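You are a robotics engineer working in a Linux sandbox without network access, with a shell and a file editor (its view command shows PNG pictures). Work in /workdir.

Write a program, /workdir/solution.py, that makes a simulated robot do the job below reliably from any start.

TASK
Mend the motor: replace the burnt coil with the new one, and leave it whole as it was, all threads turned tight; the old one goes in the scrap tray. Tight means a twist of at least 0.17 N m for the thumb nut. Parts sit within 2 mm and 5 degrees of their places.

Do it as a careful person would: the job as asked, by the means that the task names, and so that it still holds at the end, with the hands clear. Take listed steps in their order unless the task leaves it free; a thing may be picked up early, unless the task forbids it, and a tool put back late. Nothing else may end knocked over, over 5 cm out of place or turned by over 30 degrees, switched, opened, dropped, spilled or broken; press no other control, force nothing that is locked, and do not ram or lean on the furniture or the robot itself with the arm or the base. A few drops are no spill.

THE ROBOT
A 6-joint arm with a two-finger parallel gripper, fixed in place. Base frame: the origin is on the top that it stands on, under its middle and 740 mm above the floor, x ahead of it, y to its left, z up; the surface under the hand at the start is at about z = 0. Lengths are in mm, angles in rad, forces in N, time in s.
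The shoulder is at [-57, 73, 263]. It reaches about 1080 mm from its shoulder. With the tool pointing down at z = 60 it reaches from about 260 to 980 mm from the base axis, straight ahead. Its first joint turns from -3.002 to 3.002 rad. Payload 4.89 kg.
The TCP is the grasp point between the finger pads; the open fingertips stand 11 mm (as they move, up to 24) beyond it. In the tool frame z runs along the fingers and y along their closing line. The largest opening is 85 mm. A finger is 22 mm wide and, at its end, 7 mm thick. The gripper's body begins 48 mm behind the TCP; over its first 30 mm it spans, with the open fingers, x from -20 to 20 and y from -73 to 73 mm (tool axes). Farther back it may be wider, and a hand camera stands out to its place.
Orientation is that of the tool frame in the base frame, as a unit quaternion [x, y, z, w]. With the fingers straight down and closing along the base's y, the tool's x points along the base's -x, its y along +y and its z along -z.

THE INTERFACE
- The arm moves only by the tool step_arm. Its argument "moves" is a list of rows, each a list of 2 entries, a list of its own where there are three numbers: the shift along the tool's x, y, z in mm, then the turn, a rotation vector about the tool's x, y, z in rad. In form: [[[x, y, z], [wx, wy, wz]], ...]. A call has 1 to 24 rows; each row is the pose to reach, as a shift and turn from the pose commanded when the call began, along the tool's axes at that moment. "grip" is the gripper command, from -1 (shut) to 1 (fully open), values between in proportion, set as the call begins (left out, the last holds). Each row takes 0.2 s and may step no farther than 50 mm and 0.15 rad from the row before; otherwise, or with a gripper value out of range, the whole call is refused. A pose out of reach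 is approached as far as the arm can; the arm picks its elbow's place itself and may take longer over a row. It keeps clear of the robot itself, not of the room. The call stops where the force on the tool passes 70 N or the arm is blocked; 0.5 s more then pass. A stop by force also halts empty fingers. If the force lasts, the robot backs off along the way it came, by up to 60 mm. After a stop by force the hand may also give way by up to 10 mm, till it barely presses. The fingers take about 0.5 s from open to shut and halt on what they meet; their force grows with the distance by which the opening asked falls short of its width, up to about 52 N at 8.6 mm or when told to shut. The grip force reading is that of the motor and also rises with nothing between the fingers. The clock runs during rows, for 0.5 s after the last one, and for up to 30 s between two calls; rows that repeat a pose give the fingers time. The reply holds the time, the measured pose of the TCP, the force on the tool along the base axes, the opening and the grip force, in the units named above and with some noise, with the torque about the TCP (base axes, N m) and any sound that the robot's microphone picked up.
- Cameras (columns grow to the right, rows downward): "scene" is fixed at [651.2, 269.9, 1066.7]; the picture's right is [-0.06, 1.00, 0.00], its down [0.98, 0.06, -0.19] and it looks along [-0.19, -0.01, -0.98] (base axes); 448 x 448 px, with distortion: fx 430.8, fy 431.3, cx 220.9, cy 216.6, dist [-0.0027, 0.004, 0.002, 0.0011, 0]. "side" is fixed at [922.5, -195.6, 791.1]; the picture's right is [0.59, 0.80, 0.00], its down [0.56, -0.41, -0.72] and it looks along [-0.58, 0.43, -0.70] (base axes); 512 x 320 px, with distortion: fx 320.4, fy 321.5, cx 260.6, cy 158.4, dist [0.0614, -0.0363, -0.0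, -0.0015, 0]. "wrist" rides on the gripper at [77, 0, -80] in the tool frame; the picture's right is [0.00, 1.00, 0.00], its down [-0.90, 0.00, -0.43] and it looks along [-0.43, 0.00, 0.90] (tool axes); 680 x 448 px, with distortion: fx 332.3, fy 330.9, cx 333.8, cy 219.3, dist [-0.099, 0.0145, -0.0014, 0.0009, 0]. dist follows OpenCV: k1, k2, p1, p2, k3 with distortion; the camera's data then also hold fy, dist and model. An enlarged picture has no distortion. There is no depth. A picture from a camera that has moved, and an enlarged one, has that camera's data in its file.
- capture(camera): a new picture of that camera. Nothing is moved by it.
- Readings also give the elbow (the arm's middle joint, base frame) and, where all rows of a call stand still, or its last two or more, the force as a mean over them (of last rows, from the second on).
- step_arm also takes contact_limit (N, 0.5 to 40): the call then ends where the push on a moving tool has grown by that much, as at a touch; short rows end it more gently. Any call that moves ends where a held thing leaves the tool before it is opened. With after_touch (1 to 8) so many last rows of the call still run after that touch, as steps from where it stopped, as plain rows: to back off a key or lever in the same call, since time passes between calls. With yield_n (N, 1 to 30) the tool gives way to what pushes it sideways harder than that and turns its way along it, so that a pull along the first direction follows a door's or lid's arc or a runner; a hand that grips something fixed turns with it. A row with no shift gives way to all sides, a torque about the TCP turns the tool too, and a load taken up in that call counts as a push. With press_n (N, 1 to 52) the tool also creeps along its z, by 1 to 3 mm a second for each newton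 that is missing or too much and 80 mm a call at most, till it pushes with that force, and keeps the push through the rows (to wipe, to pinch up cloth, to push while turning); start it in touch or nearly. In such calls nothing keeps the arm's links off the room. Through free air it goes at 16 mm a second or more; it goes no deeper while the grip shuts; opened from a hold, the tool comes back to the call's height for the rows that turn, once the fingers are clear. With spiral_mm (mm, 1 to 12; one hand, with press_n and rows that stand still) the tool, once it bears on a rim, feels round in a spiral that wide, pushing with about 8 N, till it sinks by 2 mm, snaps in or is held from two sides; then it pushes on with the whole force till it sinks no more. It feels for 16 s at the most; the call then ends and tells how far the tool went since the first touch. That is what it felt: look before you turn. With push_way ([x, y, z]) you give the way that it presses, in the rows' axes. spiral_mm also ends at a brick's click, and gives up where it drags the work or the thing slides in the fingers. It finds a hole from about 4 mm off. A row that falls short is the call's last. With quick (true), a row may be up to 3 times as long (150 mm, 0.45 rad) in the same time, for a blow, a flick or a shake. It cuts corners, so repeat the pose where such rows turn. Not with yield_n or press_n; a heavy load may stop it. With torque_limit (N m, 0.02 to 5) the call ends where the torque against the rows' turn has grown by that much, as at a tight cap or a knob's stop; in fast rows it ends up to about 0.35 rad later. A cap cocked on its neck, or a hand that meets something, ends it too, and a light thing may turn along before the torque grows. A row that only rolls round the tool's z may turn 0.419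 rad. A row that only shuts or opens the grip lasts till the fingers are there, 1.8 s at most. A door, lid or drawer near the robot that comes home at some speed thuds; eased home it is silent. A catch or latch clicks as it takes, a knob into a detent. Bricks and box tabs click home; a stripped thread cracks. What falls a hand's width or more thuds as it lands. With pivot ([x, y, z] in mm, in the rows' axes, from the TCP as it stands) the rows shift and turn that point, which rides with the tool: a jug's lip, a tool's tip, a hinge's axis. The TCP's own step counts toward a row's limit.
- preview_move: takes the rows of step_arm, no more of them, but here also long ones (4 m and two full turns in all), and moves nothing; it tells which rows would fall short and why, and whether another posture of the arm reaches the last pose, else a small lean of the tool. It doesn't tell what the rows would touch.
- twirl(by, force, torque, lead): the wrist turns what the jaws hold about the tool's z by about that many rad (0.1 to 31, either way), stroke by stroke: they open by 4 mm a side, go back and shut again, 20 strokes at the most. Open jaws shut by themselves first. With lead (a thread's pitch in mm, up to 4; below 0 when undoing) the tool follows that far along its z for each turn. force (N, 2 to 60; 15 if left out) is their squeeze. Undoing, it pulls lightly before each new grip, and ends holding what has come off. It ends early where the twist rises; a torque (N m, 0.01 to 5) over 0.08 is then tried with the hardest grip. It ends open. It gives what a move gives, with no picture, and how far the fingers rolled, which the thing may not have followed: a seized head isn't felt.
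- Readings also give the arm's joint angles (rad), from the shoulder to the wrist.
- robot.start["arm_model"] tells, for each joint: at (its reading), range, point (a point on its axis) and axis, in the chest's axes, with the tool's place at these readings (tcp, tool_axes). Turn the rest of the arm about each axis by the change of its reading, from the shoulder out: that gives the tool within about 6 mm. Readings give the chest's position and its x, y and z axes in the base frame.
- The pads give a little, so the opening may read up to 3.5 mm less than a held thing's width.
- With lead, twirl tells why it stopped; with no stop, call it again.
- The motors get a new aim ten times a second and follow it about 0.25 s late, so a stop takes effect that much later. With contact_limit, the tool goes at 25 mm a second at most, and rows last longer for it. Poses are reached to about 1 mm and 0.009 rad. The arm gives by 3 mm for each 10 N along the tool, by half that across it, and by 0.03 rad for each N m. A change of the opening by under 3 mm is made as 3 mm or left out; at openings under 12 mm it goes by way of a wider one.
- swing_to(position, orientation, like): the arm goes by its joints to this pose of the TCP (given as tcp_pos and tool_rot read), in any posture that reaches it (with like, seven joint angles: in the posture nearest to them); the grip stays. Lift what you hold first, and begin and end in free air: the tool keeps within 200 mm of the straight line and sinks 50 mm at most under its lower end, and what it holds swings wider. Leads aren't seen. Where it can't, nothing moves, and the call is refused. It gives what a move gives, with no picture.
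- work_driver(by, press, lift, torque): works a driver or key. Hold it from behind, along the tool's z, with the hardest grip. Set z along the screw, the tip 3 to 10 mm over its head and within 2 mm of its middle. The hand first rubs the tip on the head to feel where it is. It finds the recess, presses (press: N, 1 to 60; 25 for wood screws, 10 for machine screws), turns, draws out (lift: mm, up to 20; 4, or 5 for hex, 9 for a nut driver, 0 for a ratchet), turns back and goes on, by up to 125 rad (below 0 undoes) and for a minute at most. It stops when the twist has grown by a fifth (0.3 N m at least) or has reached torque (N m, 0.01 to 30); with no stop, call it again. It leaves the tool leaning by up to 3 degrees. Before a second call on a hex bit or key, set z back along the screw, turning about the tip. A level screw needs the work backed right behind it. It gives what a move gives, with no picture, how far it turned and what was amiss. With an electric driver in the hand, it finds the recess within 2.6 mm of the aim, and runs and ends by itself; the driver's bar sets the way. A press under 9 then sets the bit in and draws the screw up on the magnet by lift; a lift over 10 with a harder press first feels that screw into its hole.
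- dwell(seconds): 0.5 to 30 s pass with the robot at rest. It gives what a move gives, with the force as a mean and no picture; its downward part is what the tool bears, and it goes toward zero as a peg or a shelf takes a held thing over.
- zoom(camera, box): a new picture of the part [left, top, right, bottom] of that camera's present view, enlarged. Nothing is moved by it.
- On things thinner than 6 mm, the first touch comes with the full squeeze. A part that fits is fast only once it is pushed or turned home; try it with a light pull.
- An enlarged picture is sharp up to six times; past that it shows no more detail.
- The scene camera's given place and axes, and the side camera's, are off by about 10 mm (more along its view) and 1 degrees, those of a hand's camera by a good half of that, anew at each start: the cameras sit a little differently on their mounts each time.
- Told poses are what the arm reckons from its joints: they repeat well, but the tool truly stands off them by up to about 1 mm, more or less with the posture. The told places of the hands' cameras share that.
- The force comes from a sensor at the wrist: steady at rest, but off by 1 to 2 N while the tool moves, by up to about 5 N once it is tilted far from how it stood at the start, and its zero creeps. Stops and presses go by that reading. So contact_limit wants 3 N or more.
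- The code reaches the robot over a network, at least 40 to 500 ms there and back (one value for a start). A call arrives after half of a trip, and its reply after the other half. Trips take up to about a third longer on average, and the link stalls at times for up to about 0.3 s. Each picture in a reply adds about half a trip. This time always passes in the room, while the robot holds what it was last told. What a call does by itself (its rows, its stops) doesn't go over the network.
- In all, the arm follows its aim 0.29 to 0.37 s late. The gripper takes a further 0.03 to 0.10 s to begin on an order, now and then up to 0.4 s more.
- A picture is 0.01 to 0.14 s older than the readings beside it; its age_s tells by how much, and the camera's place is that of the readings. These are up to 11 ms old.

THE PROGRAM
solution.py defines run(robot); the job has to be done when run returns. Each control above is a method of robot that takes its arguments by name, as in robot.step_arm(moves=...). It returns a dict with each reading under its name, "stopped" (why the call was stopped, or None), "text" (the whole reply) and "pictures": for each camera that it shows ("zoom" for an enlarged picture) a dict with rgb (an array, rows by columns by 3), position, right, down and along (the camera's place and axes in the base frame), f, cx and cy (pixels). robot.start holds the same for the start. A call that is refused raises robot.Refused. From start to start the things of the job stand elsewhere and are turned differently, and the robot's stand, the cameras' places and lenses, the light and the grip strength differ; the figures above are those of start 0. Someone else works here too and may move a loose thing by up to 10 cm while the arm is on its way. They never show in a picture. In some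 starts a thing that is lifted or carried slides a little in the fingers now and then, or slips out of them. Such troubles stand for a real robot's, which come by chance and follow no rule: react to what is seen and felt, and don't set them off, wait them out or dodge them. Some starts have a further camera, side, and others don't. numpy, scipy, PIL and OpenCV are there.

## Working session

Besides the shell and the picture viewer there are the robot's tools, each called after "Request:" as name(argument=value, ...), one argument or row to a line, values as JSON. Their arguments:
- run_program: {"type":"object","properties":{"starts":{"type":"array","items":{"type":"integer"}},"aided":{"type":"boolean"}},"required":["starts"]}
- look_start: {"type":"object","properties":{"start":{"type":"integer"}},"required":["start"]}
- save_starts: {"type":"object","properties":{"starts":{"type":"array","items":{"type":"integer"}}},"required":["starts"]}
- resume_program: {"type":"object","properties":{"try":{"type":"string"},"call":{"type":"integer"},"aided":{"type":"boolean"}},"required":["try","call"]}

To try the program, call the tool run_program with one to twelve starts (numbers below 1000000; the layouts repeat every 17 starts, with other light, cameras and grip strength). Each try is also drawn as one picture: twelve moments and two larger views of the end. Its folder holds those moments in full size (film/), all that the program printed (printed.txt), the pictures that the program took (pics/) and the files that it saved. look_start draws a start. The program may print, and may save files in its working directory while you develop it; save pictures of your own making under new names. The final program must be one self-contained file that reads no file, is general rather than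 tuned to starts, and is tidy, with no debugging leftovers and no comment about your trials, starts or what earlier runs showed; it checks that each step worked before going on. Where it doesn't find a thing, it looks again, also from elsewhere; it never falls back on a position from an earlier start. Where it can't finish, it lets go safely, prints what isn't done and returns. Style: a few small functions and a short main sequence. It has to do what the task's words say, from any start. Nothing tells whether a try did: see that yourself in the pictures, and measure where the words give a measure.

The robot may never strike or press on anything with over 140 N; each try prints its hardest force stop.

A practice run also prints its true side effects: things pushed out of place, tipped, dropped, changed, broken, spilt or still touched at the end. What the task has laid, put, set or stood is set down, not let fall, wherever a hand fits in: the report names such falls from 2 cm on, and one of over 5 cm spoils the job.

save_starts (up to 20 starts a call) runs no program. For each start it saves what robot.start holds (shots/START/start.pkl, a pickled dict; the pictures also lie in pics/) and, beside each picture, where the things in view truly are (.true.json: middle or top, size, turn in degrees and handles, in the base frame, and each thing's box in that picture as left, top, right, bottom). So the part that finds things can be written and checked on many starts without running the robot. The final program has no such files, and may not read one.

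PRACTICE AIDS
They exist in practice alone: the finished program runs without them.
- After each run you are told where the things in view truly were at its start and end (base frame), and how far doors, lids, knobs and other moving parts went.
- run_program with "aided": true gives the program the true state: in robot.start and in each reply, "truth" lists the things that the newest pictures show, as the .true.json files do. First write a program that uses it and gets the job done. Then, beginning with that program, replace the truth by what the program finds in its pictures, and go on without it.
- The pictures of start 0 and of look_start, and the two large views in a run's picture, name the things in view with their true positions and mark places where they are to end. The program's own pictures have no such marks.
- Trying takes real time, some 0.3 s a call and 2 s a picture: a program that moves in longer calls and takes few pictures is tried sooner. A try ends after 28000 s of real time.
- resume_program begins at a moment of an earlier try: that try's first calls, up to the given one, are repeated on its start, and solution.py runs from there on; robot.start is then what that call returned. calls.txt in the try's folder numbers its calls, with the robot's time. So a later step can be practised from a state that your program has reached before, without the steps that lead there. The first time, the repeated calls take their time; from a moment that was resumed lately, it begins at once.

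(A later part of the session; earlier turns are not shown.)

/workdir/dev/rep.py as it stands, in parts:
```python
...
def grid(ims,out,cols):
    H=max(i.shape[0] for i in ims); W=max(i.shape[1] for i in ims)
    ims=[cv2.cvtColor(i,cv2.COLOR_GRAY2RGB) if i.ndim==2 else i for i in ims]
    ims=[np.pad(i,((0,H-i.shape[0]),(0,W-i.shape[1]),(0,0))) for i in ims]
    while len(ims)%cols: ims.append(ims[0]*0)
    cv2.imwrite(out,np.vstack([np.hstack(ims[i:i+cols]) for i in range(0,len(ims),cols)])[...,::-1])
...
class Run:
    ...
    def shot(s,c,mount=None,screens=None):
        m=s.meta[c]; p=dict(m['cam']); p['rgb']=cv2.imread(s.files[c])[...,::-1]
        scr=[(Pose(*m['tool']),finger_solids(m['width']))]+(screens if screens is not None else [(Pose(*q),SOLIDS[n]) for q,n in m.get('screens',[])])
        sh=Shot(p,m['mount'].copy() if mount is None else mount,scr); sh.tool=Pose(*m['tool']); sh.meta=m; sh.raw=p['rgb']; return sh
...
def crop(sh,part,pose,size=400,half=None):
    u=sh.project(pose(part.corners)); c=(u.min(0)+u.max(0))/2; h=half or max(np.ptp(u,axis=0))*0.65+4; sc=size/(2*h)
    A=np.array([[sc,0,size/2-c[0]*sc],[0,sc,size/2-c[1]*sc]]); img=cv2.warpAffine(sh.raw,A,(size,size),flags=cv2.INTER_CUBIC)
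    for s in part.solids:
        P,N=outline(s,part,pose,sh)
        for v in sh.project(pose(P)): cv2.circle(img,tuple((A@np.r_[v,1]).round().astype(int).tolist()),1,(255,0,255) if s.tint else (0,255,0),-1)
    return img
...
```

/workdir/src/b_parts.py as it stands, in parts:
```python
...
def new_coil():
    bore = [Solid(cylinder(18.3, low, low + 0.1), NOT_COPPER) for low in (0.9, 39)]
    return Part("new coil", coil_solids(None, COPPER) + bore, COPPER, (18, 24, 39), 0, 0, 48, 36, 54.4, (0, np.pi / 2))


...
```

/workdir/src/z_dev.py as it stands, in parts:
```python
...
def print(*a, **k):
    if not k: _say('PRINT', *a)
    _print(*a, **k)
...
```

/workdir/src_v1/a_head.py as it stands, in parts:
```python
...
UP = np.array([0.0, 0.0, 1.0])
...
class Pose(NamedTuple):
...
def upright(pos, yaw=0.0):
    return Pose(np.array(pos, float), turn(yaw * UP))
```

```bash
cd /workdir && grep -n -B5 -A2 -E 'passed|force on the tool (pass|rose|went)|limit of' runs/025_start15/log.txt | cut -c1-220 | head -50; grep -h 'stopped' runs/025_start15/log.txt | sed 's/.*stopped in row [0-9]*//' | sort | uniq -c
```

```text
229- 407.3 #226   sight new coil [224, 226] [300.25 200.51  32.68] tilt 0.0 yaw -1.4 0.61; [321.3  189.59  62.4 ] tilt 90.0 yaw 94.5 0.15
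230- 407.3 #226  examine new coil [300.25 200.51  32.68] tilt 0.0 yaw -1.4 TRUE [300.0, 200.0, 58.0] tilt 0 yaw 75.0 z [38.0, 78.0]
231- 409.9 #227    step 5 {'grip': 0.51} [300.2, 200.0, 185.3] j6 0.255 F [0.3, 1.2, 0.1] Tz 0.01 w 64.4  
232- 411.2 #228    step 3 {'grip': 0.51} [300.6, 199.5, 117.1] j6 0.253 F [-0.1, 1.4, 0.5] Tz 0.02 w 64.4  
233- 414.4 #229    step 12 {'contact_limit': 6} [300.8, 200.2, 87.2] j6 0.255 F [0.3, 1.1, 0.7] Tz 0.02 w 64.4  
234: 415.4 #230    step 1 {'grip': -1.0} [301.0, 200.0, 91.2] j6 0.25 F [1.2, -0.1, -1.8] Tz -0.01 w 46.5 stopped in row 1: the force on the tool passed its limit at 121 N (the 
235- 415.4 #231  hold new coil seen (array([ 0.61,  1.51, 50.16]), array([-1.03, -1.86,  3.3 ])) sc 0.52 model [ 0.64 -0.   58.52] world [300.25 200.    32.68] tilt 0.0 yaw -1.4 TRUE [300.0, 200.0, 58.0] tilt 0 yaw 75.0 
236- 420.8 #232    step 20 {} [300.7, 200.4, 201.4] j6 0.251 F [0.5, 1.2, -3.8] Tz -0.02 w 46.5  
--
266- 460.5 #260   sight new coil [258, 260] [300.46 200.49  32.77] tilt 0.0 yaw 2.6 0.60; [341.51 188.82  29.68] tilt 0.0 yaw 36.5 0.15
267- 460.5 #260  examine new coil [300.46 200.49  32.77] tilt 0.0 yaw 2.6 TRUE [300.0, 200.0, 58.0] tilt 0 yaw 76.0 z [38.0, 78.0]
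268- 463.1 #261    step 5 {'grip': 0.51} [300.0, 200.0, 185.1] j6 0.251 F [0.7, 0.8, 1.1] Tz 0.0 w 64.4  
269- 464.4 #262    step 3 {'grip': 0.51} [300.7, 200.8, 117.4] j6 0.255 F [0.2, 1.3, 0.9] Tz 0.03 w 64.4  
270- 467.6 #263    step 12 {'contact_limit': 6} [301.1, 200.1, 87.4] j6 0.251 F [0.2, 1.8, 0.7] Tz 0.03 w 64.4  
271: 468.5 #264    step 1 {'grip': -1.0} [301.0, 199.8, 91.4] j6 0.257 F [2.3, 0.4, -1.8] Tz -0.02 w 46.5 stopped in row 1: the force on the tool passed its limit at 107 N (the 
272- 468.5 #265  hold new coil seen (array([ 0.86,  2.41, 50.77]), array([-1.9 , -1.51,  1.1 ])) sc 0.54 model [ 0.3   0.   58.63] world [300.46 199.8   32.77] tilt 0.0 yaw 2.6 TRUE [300.0, 200.0, 58.0] tilt 0 yaw 75.0 z
273- 473.4 #266    step 20 {} [300.7, 200.5, 200.9] j6 0.258 F [0.6, 0.9, -3.4] Tz -0.01 w 46.5  
--
295- 514.1 #288   sight new coil [286, 288] [300.9  200.31  32.6 ] tilt 0.0 yaw -4.2 0.61; [358.06 181.71  53.74] tilt 90.0 yaw -123.6 0.16
296- 514.1 #288  examine new coil [300.9  200.31  32.6 ] tilt 0.0 yaw -4.2 TRUE [300.0, 200.0, 58.0] tilt 0 yaw 74.0 z [38.0, 78.0]
297- 516.7 #289    step 5 {'grip': 0.51} [300.2, 200.3, 185.3] j6 0.251 F [0.7, 0.9, 0.8] Tz -0.01 w 64.4  
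298- 518.0 #290    step 3 {'grip': 0.51} [300.1, 200.6, 117.4] j6 0.253 F [0.2, 1.1, 0.4] Tz 0.01 w 64.4  
299- 521.1 #291    step 12 {'contact_limit': 6} [300.1, 200.4, 87.2] j6 0.251 F [0.1, 1.1, 0.7] Tz 0.01 w 64.4  
300: 522.1 #292    step 1 {'grip': -1.0} [299.8, 199.9, 93.6] j6 0.246 F [-3.3, -2.5, 4.7] Tz 0.0 w 46.5 stopped in row 1: the force on the tool passed its limit at 98 N (the  
301- 522.1 #293  hold new coil seen (array([ 0.59,  0.59, 52.24]), array([ 0.09, -0.69,  1.44])) sc 0.56 model [-0.98 -0.22 61.01] world [300.9  200.05  32.59] tilt 0.0 yaw -4.2 TRUE [300.0, 200.0, 58.0] tilt 0 yaw 75.0 
302- 527.4 #294    step 20 {} [299.9, 200.7, 201.4] j6 0.255 F [0.0, 0.7, -2.7] Tz 0.0 w 46.5  
      5 : it sank and bears again, or is held from two sides; the commanded pose is now the measured one']
      8 : the force on the tool changed by as much as was ask 
     11 : the force on the tool changed by as much as was aske 
      1 : the force on the tool passed its limit at 107 N (the 
      1 : the force on the tool passed its limit at 121 N (the 
      1 : the force on the tool passed its limit at 98 N (the  
```

```bash
cd /workdir && cat > dev/t2.py <<'EOF'
from rep import *
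ims=[]
nc=new_coil()
R=Run('025_start15')
for c,p in ((186,(327.2,75.3,0)),(188,(327.2,75.3,0)),(195,(327.4,75.5,0)),(200,(300.3,200.2,143)),(210,(300.3,200.2,38)),(212,(300.3,200.2,38))):
    sh=R.shot(c); ims.append(crop(sh,nc,upright(p),420))
grid(ims,'/workdir/v/a.png',3)
EOF
cd dev; python3 t2.py
```

```text
(no output)
```

View /workdir/v/a.png

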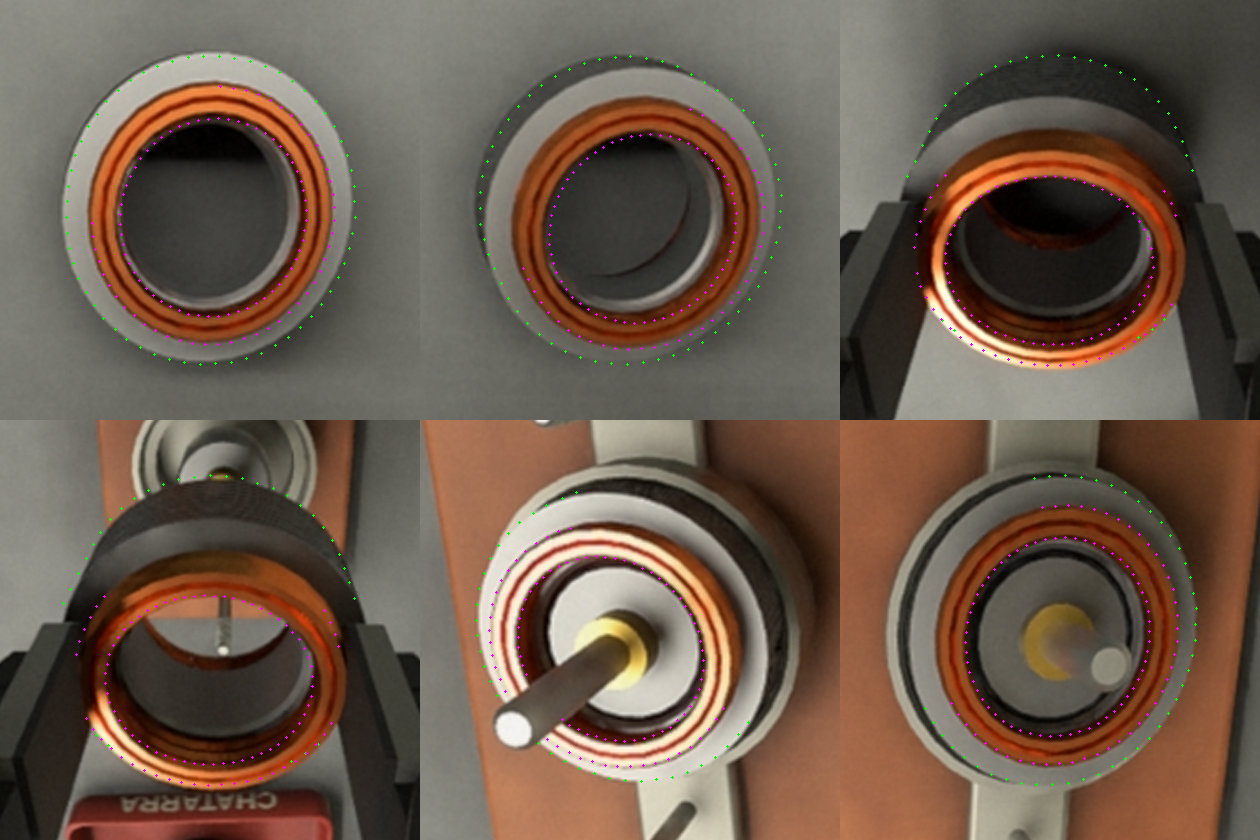

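```bash
cd /workdir && cat > dev/t3.py <<'EOF'
from rep import *
import sys
H={'thumb nut':16,'cover':35,'new coil':40,'burnt coil':40,'propeller':36}
for d in sorted(glob.glob('/workdir/runs/02[25]_*')):
    R=Run(d); out=[]
    for c,m in sorted(R.meta.items()):
        if not m['load']: continue
        w=Pose(*m['tool'])@Pose(*m['hold']); mid=w(H[m['load']]/2*UP)
        if w.pos[2]<100 or (m['load']=='propeller' and w.pos[2]<125): continue
        ts=[t for t in m['truth'] if m['load'].split()[-1] in t['name'] and 'centre' in t]
        if not ts: continue
        t=min(ts,key=lambda t:np.linalg.norm(t['centre']-mid)); e=t['centre']-mid
        if m['load']=='propeller': e[:2]=0
        out.append('%s#%d %s t%d'%(m['load'][-4:],c,e.round().astype(int).tolist(),t['tilt']))
    print(d[-11:],'; '.join(out))
EOF
cd dev; python3 t3.py; cd ..; grep -h -B9 'thumb nut does not go' runs/025_start{4,10}/log.txt | sed 's/array//g' | cut -c1-200 | head -32
```

```text
/022_start0 coil#168 [-1, 0, 1] t0; coil#202 [0, 0, 0] t0; over#250 [0, 0, -1] t0;  nut#279 [-1, 0, 1] t17;  nut#334 [-1, 0, 0] t17; ller#571 [0, 0, 0] t0; ller#598 [0, 0, -1] t1
/022_start1 coil#168 [0, -1, -3] t0
/022_start3 coil#168 [-1, 0, 1] t0; coil#233 [0, 0, 0] t0
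/022_start4 
/025_start1 
025_start10 coil#557 [0, 0, 0] t0; over#587 [0, 0, 0] t0; over#613 [0, 0, 1] t0; over#639 [1, 0, 0] t0; over#665 [0, 0, 0] t0;  nut#695 [0, 0, 0] t0;  nut#750 [0, 0, 0] t0;  nut#758 [-2, 1, 3] t0;  nut#786 [0, 0, 0] t0;  nut#794 [-3, 0, 2] t0;  nut#822 [0, 0, 0] t0; ller#910 [0, 0, 0] t0
025_start15 coil#200 [-1, 0, 0] t0; coil#234 [-1, 0, 5] t0; coil#268 [-1, -1, 6] t0; coil#297 [-1, 0, 9] t0; coil#335 [-1, 0, 1] t0; coil#337 [-2, -1, 3] t0; coil#377 [-1, 0, 0] t0; coil#418 [-1, 0, 1] t0; coil#420 [-1, -1, 3] t0; coil#460 [0, 0, -1] t0
/025_start2 coil#311 [0, 0, 0] t0; coil#350 [0, 0, 0] t0; over#380 [-1, 0, 0] t0; over#437 [0, 0, 0] t0;  nut#467 [-1, 0, 0] t0;  nut#475 [-4, 0, 3] t0;  nut#503 [-1, 0, 0] t0;  nut#511 [-4, 0, 4] t0;  nut#539 [-1, 1, 0] t0;  nut#594 [-1, 0, 0] t0; ller#691 [0, 0, 0] t0
/025_start4 coil#204 [-1, 0, 0] t0; coil#242 [-1, 0, 0] t0; coil#281 [-1, 1, -1] t0; coil#319 [0, 0, 0] t0; over#349 [-1, 0, 0] t0;  nut#379 [0, 0, 0] t0;  nut#434 [0, 0, 0] t0;  nut#442 [-3, 1, 4] t0;  nut#470 [-1, 0, 0] t0; ller#625 [0, 0, 0] t0
/025_start5 coil#193 [-1, 0, 0] t0; coil#203 [2, 2, -2] t0; coil#231 [-1, 0, 0] t0; over#261 [0, 0, 0] t0; over#288 [-1, 0, 0] t0;  nut#318 [-1, 0, 0] t0;  nut#373 [-1, 0, 0] t0; ller#684 [0, 0, 0] t0
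 768.4 #433    step 2 {} [446.8, 250.0, 137.4] j6 0.279 F [-0.6, -0.2, -0.1] Tz 0.02 w 23.1  
 768.4 #434  hold thumb nut seen (([-0.72, -0.15, 31.97]), ([ 0.17, -1.5 ,  0.17])) sc 0.98 model [ 0.49  0.   30.4 ] world [446.43 250.   107.  ] tilt 0.1 yaw 5.4 TRUE [354.0, 250.0, 93.0] tilt 0 yaw
 768.4 #434 PRINT The thumb nut has slid in the fingers.
 769.8 #435    step 2 {} [444.9, 250.2, 138.3] j6 0.281 F [-0.7, -0.4, -0.2] Tz 0.0 w 23.1  
 771.0 #436    step 2 {'contact_limit': 8} [444.8, 250.2, 137.1] j6 0.281 F [-0.6, -0.5, -0.3] Tz 0.01 w 23.1  
 773.5 #437    step 12 {'contact_limit': 6} [445.8, 250.6, 128.5] j6 0.283 F [-0.2, -0.5, 0.5] Tz 0.0 w 23.1 stopped in row 10: the force on the tool changed by as much as was ask 
 774.9 #438    step 6 {'contact_limit': 6} [445.9, 250.6, 128.6] j6 0.281 F [-0.1, -0.5, 0.5] Tz 0.01 w 23.1 stopped in row 4: the force on the tool changed by as much as was aske 
 776.3 #439    step 6 {'contact_limit': 6} [445.7, 250.6, 128.6] j6 0.283 F [0.3, -0.7, 0.4] Tz 0.0 w 23.1 stopped in row 4: the force on the tool changed by as much as was aske 
 777.7 #440    step 6 {'contact_limit': 6} [445.6, 250.6, 128.7] j6 0.283 F [0.3, -0.5, 0.2] Tz 0.01 w 23.1 stopped in row 4: the force on the tool changed by as much as was aske 
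 777.7 #440 PRINT Trouble: the thumb nut does not go into its place.
--
1278.0 #749    step 2 {} [545.1, 150.1, 138.1] j6 0.035 F [0.6, -0.6, -0.7] Tz -0.03 w 23.3  
1278.0 #750  hold thumb nut seen (([-1.85, -0.91, 31.84]), ([ 1.  , -1.06, -2.32])) sc 0.93 model [-0.6   0.02 30.6 ] world [545.77 150.18 107.5 ] tilt 0.3 yaw -10.2 TRUE [454.0, 150.0, 93.0] tilt 0 y
1278.0 #750 PRINT The thumb nut has slid in the fingers.
1279.5 #751    step 2 {} [542.8, 150.5, 137.6] j6 0.037 F [1.0, -0.3, -1.0] Tz -0.03 w 23.3  
1280.6 #752    step 2 {'contact_limit': 8} [543.0, 150.3, 136.6] j6 0.037 F [0.4, -0.5, -0.7] Tz -0.03 w 23.3  
1283.2 #753    step 12 {'contact_limit': 6} [544.1, 150.1, 128.3] j6 0.035 F [3.2, 0.1, 0.2] Tz -0.03 w 23.3 stopped in row 10: the force on the tool changed by as much as was ask 
1284.6 #754    step 6 {'contact_limit': 6} [544.0, 150.1, 128.6] j6 0.037 F [2.9, 0.0, 0.4] Tz -0.04 w 23.3 stopped in row 4: the force on the tool changed by as much as was aske 
1286.1 #755    step 7 {'contact_limit': 6} [543.7, 150.4, 128.7] j6 0.038 F [1.4, -0.6, -0.6] Tz -0.03 w 23.3 stopped in row 4: the force on the tool changed by as much as was aske 
1287.5 #756    step 7 {'contact_limit': 6} [544.0, 150.6, 128.8] j6 0.037 F [1.2, -0.6, -0.2] Tz -0.04 w 23.3 stopped in row 4: the force on the tool changed by as much as was aske 
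1287.5 #756 PRINT Trouble: the thumb nut does not go into its place.
--
1327.8 #785    step 2 {} [546.1, 150.1, 137.2] j6 0.037 F [0.5, 0.2, -0.4] Tz -0.02 w 23.3  
1327.8 #786  hold thumb nut seen (([-1.08, -0.71, 31.18]), ([ 0.68, -0.83, -3.47])) sc 0.95 model [ 0.27 -0.02 30.2 ] world [545.83 150.02 107.  ] tilt 0.2 yaw 1.1 TRUE [454.0, 150.0, 93.0] tilt 0 yaw
1327.8 #786 PRINT The thumb nut has slid in the fingers.
1329.3 #787    step 2 {} [543.7, 150.2, 136.3] j6 0.037 F [0.9, -0.5, -1.0] Tz -0.05 w 23.3  
1330.4 #788    step 2 {'contact_limit': 8} [544.2, 150.0, 135.1] j6 0.037 F [0.7, -0.3, -0.7] Tz -0.04 w 23.3  
1332.8 #789    step 12 {'contact_limit': 6} [545.4, 149.9, 127.8] j6 0.037 F [1.6, -0.3, -0.6] Tz -0.03 w 23.3 stopped in row 9: the force on the tool changed by as much as was aske 
1334.3 #790    step 7 {'contact_limit': 6} [544.9, 149.9, 128.1] j6 0.038 F [1.4, -0.3, -0.1] Tz -0.02 w 23.3 stopped in row 4: the force on the tool changed by as much as was aske 
1335.8 #791    step 7 {'contact_limit': 6} [544.9, 149.8, 128.1] j6 0.033 F [2.6, 0.2, -0.6] Tz -0.01 w 23.3 stopped in row 4: the force on the tool changed by as much as was aske 
1337.2 #792    step 7 {'contact_limit': 6} [545.8, 150.4, 127.4] j6 0.037 F [2.2, -0.1, -1.4] Tz -0.04 w 23.3 stopped in row 4: the force on the tool changed by as much as was aske 
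1337.2 #792 PRINT Trouble: the thumb nut does not go into its place.
```

```bash
cd /workdir && cat mk.sh && wc -l src/*.py && cat src/a_head.py src/b_parts.py src/c_vision.py
```

```text
#!/bin/bash
cd /workdir; cat src/[a-f]_*.py > solution.py
[ "$1" = final ] || cat src/z_dev.py $1 >> solution.py
python3 -m pyflakes solution.py 2>/dev/null; python3 -c "import runpy,os; os.chdir('/tmp'); runpy.run_path('/workdir/solution.py')"; wc -l solution.py; date
   88 src/a_head.py
  140 src/b_parts.py
  211 src/c_vision.py
  125 src/d_arm.py
  262 src/e_hands.py
  297 src/f_job.py
   76 src/z_dev.py
 1199 total
"""Mend the fan motor: swap the burnt coil for the new one and put everything back.

Lengths are in mm, angles in rad, forces in N. A part's own frame has its origin
at the middle of its foot, with z up along its axis.
"""
from dataclasses import dataclass
from typing import NamedTuple

import cv2
import numpy as np
from scipy.ndimage import map_coordinates, maximum_filter
from scipy.signal import fftconvolve
from scipy.spatial import ConvexHull
from scipy.spatial.transform import Rotation

# ---------------------------------------------------------------- geometry

UP = np.array([0.0, 0.0, 1.0])
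ZERO = np.zeros(3)


def turn(vector):
    return Rotation.from_rotvec(vector).as_matrix()


def rotvec(matrix):
    return Rotation.from_matrix(matrix).as_rotvec()


def wrap(angle, period=2 * np.pi):
    return (angle + period / 2) % period - period / 2


def heading(angle):
    return np.array([np.cos(angle), np.sin(angle), 0.0])


def bearing(vector):
    return np.arctan2(vector[1], vector[0])


def level(point, height=0.0):
    return np.array([point[0], point[1], height], float)


def apart(one, other):
    """Distance between two points, as seen from above."""
    return np.hypot(one[0] - other[0], one[1] - other[1])


def tool_axes(yaw, pitch=0.0):
    """The tool pointing down, turned about the vertical, then pitched about its closing line."""
    return turn(yaw * UP) @ np.diag([-1.0, 1.0, -1.0]) @ turn([0, pitch, 0])


class Pose(NamedTuple):
    pos: np.ndarray
    rot: np.ndarray

    def __call__(self, points):
        return self.pos + np.asarray(points, float) @ self.rot.T

    def __matmul__(self, other):
        return Pose(self(other.pos), self.rot @ other.rot)

    def inverse(self):
        return Pose(-self.pos @ self.rot, self.rot.T)

    def nudged(self, change):
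        return Pose(self.pos + change[:3], turn(change[3:]) @ self.rot)

    @property
    def axis(self):
        return self.rot[:, 2]

    @property
    def tilt(self):
        return np.arccos(np.clip(self.rot[2, 2], -1, 1))

    @property
    def yaw(self):
        return bearing(self.rot[:, 0])


def upright(pos, yaw=0.0):
    return Pose(np.array(pos, float), turn(yaw * UP))


# ---------------------------------------------------------------- the parts

# A tint weighs red, green and blue so that it is high on a surface and low around it.
BLUE, BRASS, COPPER, NOT_COPPER, RED = (-1, 0, 1), (-0.6, 1.6, -1), (1, -1, 0), (-1, 1, 0), (1, -2, 1)
DARK = (-0.33, -0.33, -0.33)

# The motor: where its parts' feet sit and where they first meet it on their way down.
BASE_TOP, COIL_SEAT, COVER_SEAT, NUT_SEAT, PROPELLER_SEAT = 25.0, 38.0, 63.0, 85.0, 116.0
THREAD_TOP, STUD_TOP, SHAFT_TOP = 90.0, 99.0, 135.0
STUD, PITCH, TRAY_FLOOR = 46.0, 0.8, 4.0


class Solid:
    """A convex piece of a part. Without a tint, any edge may be its outline."""

    def __init__(self, points, tint=None):
        self.points, self.tint = np.asarray(points, float), tint
        self.planes = np.unique(ConvexHull(self.points).equations.round(3), axis=0)

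    def entry(self, eye, points):
        """How far along the way from the eye to each point its ray enters; inf where it misses."""
        rate = (points - eye) @ self.planes[:, :3].T + 1e-9
        reach = -(self.planes[:, :3] @ eye + self.planes[:, 3] + 0.3) / rate
        near = np.where(rate < 0, reach, 0).max(-1)
        return np.where(near < np.where(rate > 0, reach, np.inf).min(-1), near, np.inf)

    def gap(self, points):
        """About how far the nearest of the points is from it; below 0 inside."""
        return (points @ self.planes[:, :3].T + self.planes[:, 3]).max(1).min()


def prism(outline, low, high):
    return np.array([(x, y, z) for x, y in outline for z in (low, high)], float)


def cylinder(radius, low, high, middle=ZERO):
    return prism([radius * heading(a)[:2] for a in np.arange(32) * np.pi / 16], low, high) + middle


def box(x, y, z):
    return prism([(a, b) for a in x for b in y], *z)


def propeller_solids():
    outline = [(16, -8.5), (50, -25.5), (70, -28.3), (77, -26.3), (82, -22), (88, -3), (88, 2),
               (80, 20), (76, 25), (71, 28), (65, 28.8), (41, 22), (16, 8.5)]
    blade = prism(outline, -0.7, 0.7) @ turn([0.28, 0, 0]).T + 11.3 * UP
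    hub = np.vstack([cylinder(17, 0, 32), cylinder(14, 0, 36)])
    return [Solid(hub, BLUE)] + [Solid(blade @ turn(k * 2 * np.pi / 3 * UP).T, BLUE) for k in range(3)]


def nut_solids(middle=ZERO):
    return [Solid(cylinder(12.3, 5, 16, middle), BRASS), Solid(cylinder(6.5, 0, 5, middle), BRASS),
            Solid(cylinder(2.7, 16, 16.1, middle), DARK), Solid(cylinder(2.7, -0.1, 0, middle), DARK)]


def vent_solids():
    return [Solid(cylinder(2.6, 22, 22.1, 21 * heading((2 * k + 1) * np.pi / 6)), DARK) for k in range(6)]


def cover_solids():
    return vent_solids() + [Solid(cylinder(33, 0, 22)), Solid(cylinder(11, 22, 35)),
                            Solid(cylinder(4.2, 35, 35.1), DARK),
                            Solid(box((31, 57.5), (-12, 12), (19, 22))), Solid(box((-57.5, -31), (-12, 12), (19, 22)))]


def coil_solids(core, winding):
    return [Solid(cylinder(29, 8, 32), core), Solid(cylinder(23.8, 34, 39), winding), Solid(cylinder(23.8, 1, 6), winding)]


@dataclass(eq=False)
class Part:
    name: str
    solids: list
    tint: tuple               # it is sought by this tint,
    band: tuple               # between these two radii at this height,
    lobes: int = 0            # all the way round or in so many lobes
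    period: float = 0.0       # the turn after which it looks the same; 0 for a round part
    width: float = 0.0        # its diameter where the fingers take it
    waist: float = 0.0        # the height of that place over its foot
    grip: float = 0.0         # the TCP's height over its foot when it is held upright
    tilts: tuple = (0.0,)     # the tilts at which it rests on a level top
    home: Pose = None         # its pose in the motor
    pose: Pose = None         # where it was last known to be
    mounted: bool = False

    def __post_init__(self):
        self.corners = np.vstack([ZERO] + [solid.points for solid in self.solids])
        self.size = np.linalg.norm(self.corners[:, :2], axis=1).max()
        self.height = self.corners[:, 2].max()

    def lowest(self, pose):
        return pose(self.corners)[:, 2].min()

    def resting(self, rot, place):
        """Its pose with this attitude, its middle over place and its lowest point at place's height."""
        turned = self.corners @ rot.T
        return Pose(place - level(rot[:, 2] * self.height / 2, turned[:, 2].min()), rot)


def propeller():
    return Part("propeller", propeller_solids(), BLUE, (45, 80, 11), 3, 2 * np.pi / 3, 34, 27, 42.5, (0, np.pi))


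def thumb_nut():
    return Part("thumb nut", nut_solids(), BRASS, (0, 12, 13), 0, 0, 24, 10.5, 30.3, (0, np.pi, np.pi / 2, 0.71))


def cover():
    return Part("cover", cover_solids(), DARK, (18, 24, 22), 6, np.pi, 22, 28.5, 48, (0, np.pi))


def new_coil():
    bore = [Solid(cylinder(18.3, low, low + 0.1), NOT_COPPER) for low in (0.9, 39)]
    return Part("new coil", coil_solids(None, COPPER) + bore, COPPER, (18, 24, 39), 0, 0, 48, 36, 54.4, (0, np.pi / 2))


def burnt_coil():
    return Part("burnt coil", coil_solids(DARK, DARK), DARK, (0, 27, 32), 0, 0, 48, 36, 54.4, (0, np.pi / 2))


def scrap_tray():
    corners = [cylinder(12, 0, 25, np.array([x, y, 0])) for x in (-63, 63) for y in (-48, 48)]
    return Part("scrap tray", [Solid(np.vstack(corners), RED)], RED, (30, 66, 12), 0, np.pi)


def shut_cover():
    """The cover as it looks with both nuts on it."""
    nuts = [nut_solids(np.array([x, 0, NUT_SEAT - COVER_SEAT]))[0] for x in (-STUD, STUD)]
    return Part("motor", vent_solids() + nuts, DARK, (18, 24, 22), 6, np.pi)


def motor_solids():
    """What stays of the motor when it is taken apart: base, housing, rotor, shaft and studs."""
    return [Solid(box((-75, 75), (-50, 50), (0, BASE_TOP))), Solid(cylinder(33, BASE_TOP, 52)),
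            Solid(box((-58, 58), (-12, 12), (BASE_TOP, 52))), Solid(cylinder(16, 52, 72)),
            Solid(cylinder(4, 72, SHAFT_TOP)),
            *(Solid(cylinder(3, 52, STUD_TOP, np.array([x, 0, 0]))) for x in (-STUD, STUD))]


# ---------------------------------------------------------------- pictures


def fingertip(opening):
    """How far the fingertips stand beyond the TCP."""
    return 57.15 * np.sqrt(1 - (0.636 - (85 - opening) / 114.3) ** 2) - 33.1


def finger_solids(opening):
    inner, tip = opening / 2 - 1, fingertip(opening) + 1
    finger = np.vstack([box((-13, 13), (inner, inner + 12), (tip - 1, tip)), box((-22, 22), (inner, 78), (-49, -48))])
    return [Solid(finger), Solid(finger * [1, -1, 1])]


def camera_pose(picture):
    return Pose(np.array(picture["position"], float),
                np.array([picture["right"], picture["down"], picture["along"]], float).T)


def tinted(colours, tint):
    """How much of a tint these colours have. Brass, with its dark flanks, counts the same in light and shade."""
    amount = colours @ np.array(tint, float)
    return amount / (colours.mean(-1) + 0.2) if tint == BRASS else amount


class Shot:
    """A wrist picture, scaled so that the grey table is white.
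    Its screens are the things known to block the view, each a pose and its solids."""

    def __init__(self, picture, mount, screens):
        self.camera, self.mount = camera_pose(picture), mount
        self.focal = np.array([picture["f"], picture.get("fy", picture["f"])])
        self.middle = np.array([picture["cx"], picture["cy"]])
        self.dist = np.array(picture.get("dist", [0] * 5), float)
        rgb = picture["rgb"].astype(np.float32)
        high, low = rgb.max(2), rgb.min(2)
        grey = (high - low < 0.25 * high) & (high > 55)
        self.rgb = rgb / (np.median(rgb[grey], 0) if grey.any() else np.float32(128))
        self.depth = self.depth_of(screens)

    def depth_of(self, screens):
        """For every other pixel, how far along the view the nearest screen is."""
        pixels = np.moveaxis(np.mgrid[:self.rgb.shape[1]:2, :self.rgb.shape[0]:2], 0, -1)
        flat = cv2.undistortPoints(((pixels - self.middle) / self.focal).reshape(-1, 1, 2), np.eye(3), self.dist)
        rays = self.lens()(np.c_[flat[:, 0], np.ones(len(flat))]).reshape(*pixels.shape[:2], 3)
        depth = np.full(pixels.shape[:2], np.inf)
        for pose, solids in screens:
            for solid in solids:
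                corners = np.maximum(self.project(pose(solid.points)) / 2, 0).astype(int)
                patch = tuple(map(slice, corners.min(0), corners.max(0) + 2))
                entry = solid.entry(pose.inverse()(self.lens().pos), pose.inverse()(rays[patch]))
                depth[patch] = np.minimum(depth[patch], entry)
        return depth

    def lens(self, change=0.0):
        """The camera's true pose: the told one, corrected by the error of its mount."""
        mount = self.mount + change
        return self.camera @ Pose(mount[:3], turn(mount[3:]))

    def project(self, points, change=0.0):
        seen = self.lens(change).inverse()(points)
        x, y = (np.clip(seen[..., k] / np.maximum(seen[..., 2], 1), -1.6, 1.6) for k in (0, 1))
        k1, k2, p1, p2, k3 = self.dist
        r2 = x * x + y * y
        scale = 1 + r2 * (k1 + r2 * (k2 + r2 * k3)) + 2 * p1 * y + 2 * p2 * x
        return np.stack([x * scale + p2 * r2, y * scale + p1 * r2], -1) * self.focal + self.middle

    def shows(self, points):
        """Which points are inside the picture and not behind a screen."""
        cells = np.rint(self.project(points) / 2).astype(int)
        inner = np.clip(cells, 2, np.array(self.depth.shape) - 3)
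        in_front = self.lens().inverse()(points)[..., 2] < self.depth[inner[..., 0], inner[..., 1]] + 3
        return (cells == inner).all(-1) & in_front

    def colours(self, pixels):
        at = [pixels[..., 1], pixels[..., 0]]
        return np.stack([map_coordinates(self.rgb[..., k], at, order=1, mode="nearest") for k in range(3)], -1)

    def top_view(self, middle, half, step):
        """The level plane through middle: its points, their colours, and which of them are shown."""
        x, y = np.mgrid[-half:half + step / 2:step, -half:half + step / 2:step]
        points = middle + np.stack([x, y, 0 * x], -1)
        return points, self.colours(self.project(points)), self.shows(points)


def outline(solid, part, pose, shot):
    """The visible points of a solid's outline in the part's frame, and their outward normals in the picture."""
    pixels = shot.project(pose(solid.points)).astype(np.float32)
    loop = cv2.convexHull(pixels, clockwise=False, returnPoints=False)[:, 0]
    loop = np.r_[loop, loop[0]]
    sides = np.diff(pixels[loop], axis=0)
    lengths = np.linalg.norm(sides, axis=1) + 1e-6
    ends = np.r_[0, np.cumsum(lengths)]
    at = np.linspace(0, ends[-1], int(np.clip(ends[-1] / 4, 14, 60)), endpoint=False)
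    points = np.stack([np.interp(at, ends, solid.points[loop, k]) for k in range(3)], 1)
    normals = (sides / lengths[:, None])[np.searchsorted(ends, at, "right") - 1] @ [[0, -1], [1, 0]]
    eye, keep = pose.inverse()(shot.lens().pos), shot.shows(pose(points))
    for other in part.solids:
        if other is not solid:
            entry = other.entry(eye, points)
            keep &= np.isinf(entry) if solid.tint and other.tint == solid.tint else entry > 1
    return points[keep], normals[keep]


def find_edges(shot, pixels, normals, tint, reach):
    """How far out along each normal the nearest strong edge lies, and how strong it is."""
    along = np.arange(-reach - 1.5, reach + 1.6, 0.5)
    profile = shot.colours(pixels[:, None] + along[:, None] * normals[:, None])
    if tint:
        strength = tinted(profile[:, :-4], tint) - tinted(profile[:, 4:], tint)
    else:
        strength = np.linalg.norm(profile[:, :-4] - profile[:, 4:], axis=2) / 1.7
    along = along[2:-2]
    best = 1 + (strength * np.exp(-0.5 * (along / (reach + 1)) ** 2))[:, 1:-1].argmax(1)
    before, peak, after = (strength[np.arange(len(best)), best + k] for k in (-1, 0, 1))
    shift = np.clip((after - before) / np.maximum(4 * peak - 2 * before - 2 * after, 1e-6), -1, 1)
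    return along[best] + 0.5 * shift, peak


def edge_terms(part, pose, shot, reach):
    """For each outline point: its miss in px, its weight, whether it has an edge,
    and how it moves with the part's pose and with the camera's mount."""
    found = []
    for solid in part.solids:
        points, normals = outline(solid, part, pose, shot)
        miss, strength = find_edges(shot, shot.project(pose(points)), normals, solid.tint, reach)
        found.append((points, normals, miss, np.full(len(miss), 1.0 if solid.tint else 0.25), strength > 0.08))
    points, normals, miss, weight, has_edge = map(np.concatenate, zip(*found))
    pixels, steps = shot.project(pose(points)), np.eye(6) * 1e-4
    moved = [shot.project(pose.nudged(s)(points)) for s in steps] + [shot.project(pose(points), s) for s in steps]
    return miss, weight, has_edge, ((np.array(moved) - pixels) * normals).sum(2).T / 1e-4


# How far a pose may be expected to change in a fit: x, y, z and the turns about them.
FLAT = np.array([30, 30, 1e-3, 1e-5, 1e-5, 0.5])
RAISED = np.array([30, 30, 5, 1e-5, 1e-5, 0.5])
FREE = np.array([30, 30, 15, 0.3, 0.3, 0.5])
HELD = np.array([5, 5, 5, 0.1, 0.1, 0.1])
MOUNT = np.array([5, 5, 10, 0.01, 0.01, 0.01])


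def fit(part, pose, shots, freedom, reaches=(9, 6, 4, 3, 2, 2), calibrate=False):
    """Moves the part's outline onto the edges in the pictures; with calibrate, the camera's mount as well.
    Returns the pose and the share of the outline that lies on edges."""
    spread = np.r_[freedom, MOUNT if calibrate else MOUNT * 1e-5]
    total, score = np.r_[np.zeros(6), shots[0].mount * calibrate], 0.0
    for reach in reaches:
        miss, weight, has_edge, slopes = map(np.concatenate, zip(*[edge_terms(part, pose, s, reach) for s in shots]))
        if len(miss) < 12:
            return pose, 0.0
        score = np.average(has_edge & (abs(miss) < 1.3), weights=weight)
        change = np.zeros(12)
        for _ in range(4):
            trust = weight * has_edge / (1 + (4 * (miss - slopes @ change) / reach) ** 2)
            change = np.linalg.solve(slopes.T * trust @ slopes + np.diag(spread ** -2.0),
                                     slopes.T * trust @ miss - total / spread ** 2)
        total += change
        pose = pose.nudged(change[:6])
        shots[0].mount += change[6:] * calibrate
    return pose, score


def likely_places(part, shot, near, half):
    """Places around near where the picture has the part's pattern, best first, each with the pattern's turn."""
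    inner, outer, height = part.band
    step = max(1.0, outer / 20, half / 200)
    points, colours, shown = shot.top_view(near + height * UP, half + outer, step)
    x, y = np.mgrid[-int(1.4 * outer / step):int(1.4 * outer / step) + 1,
                    -int(1.4 * outer / step):int(1.4 * outer / step) + 1] * step
    radius = np.hypot(x, y)
    band, around = (inner <= radius) & (radius <= outer), radius <= 1.4 * outer
    if part.lobes:
        kernel = band * np.exp(1j * part.lobes * np.arctan2(-y, -x))
    else:
        kernel = band / band.sum() - around / around.sum()
    amount = tinted(colours, part.tint)
    answer = fftconvolve((amount - np.median(amount)) * shown, kernel, "same")
    strength = (abs(answer) if part.lobes else answer) * shown
    peaks = np.argwhere((strength == maximum_filter(strength, int(outer / step))) & (strength > 0.2 * strength.max()))
    peaks = sorted(map(tuple, peaks), key=lambda at: -strength[at])[:6]
    return [(points[at] - height * UP, np.angle(answer[at]) / max(part.lobes, 1)) for at in peaks]


def guesses(part, place, yaw):
    """The ways in which a part whose pattern was seen at place may be resting there."""
    if part.lobes:
        yaws = yaw + np.pi / 6 + np.arange(3) * np.pi / 3 if part.lobes == 6 else [yaw]
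    else:
        yaws = np.arange(6) * np.pi / 6 if part.period else [0.0]
    for tilt in part.tilts:
        for angle in np.arange(8) * np.pi / 4 if np.sin(tilt) > 0.1 else yaws:
            yield part.resting(turn(angle * UP) @ turn([tilt, 0, 0]), place)


def sightings(part, shots, near, half, count=6):
    """The poses around near at which the pictures may show the part, with their scores, best first."""
    found = [max((fit(part, guess, shots, RAISED) for guess in guesses(part, place, yaw)), key=lambda f: f[1])
             for place, yaw in likely_places(part, shots[-1], near, half)[:count]]
    return sorted(found, key=lambda f: -f[1])


def bare_table(shot, middle, half, step):
    """Points of the table around middle, and how far each is from anything that isn't bare table."""
    points, colours, shown = shot.top_view(level(middle), half, step)
    colours = cv2.blur(colours, (3, 3))
    light = colours.mean(2)
    bare = shown & (np.ptp(colours, axis=2) < 0.16 * light) & (light > 0.5) & (light < 1.55)
    room = cv2.distanceTransform(np.pad(bare, 1).astype(np.uint8), cv2.DIST_L2, 5)[1:-1, 1:-1] * step
    return points.reshape(-1, 3), room.ravel()
```

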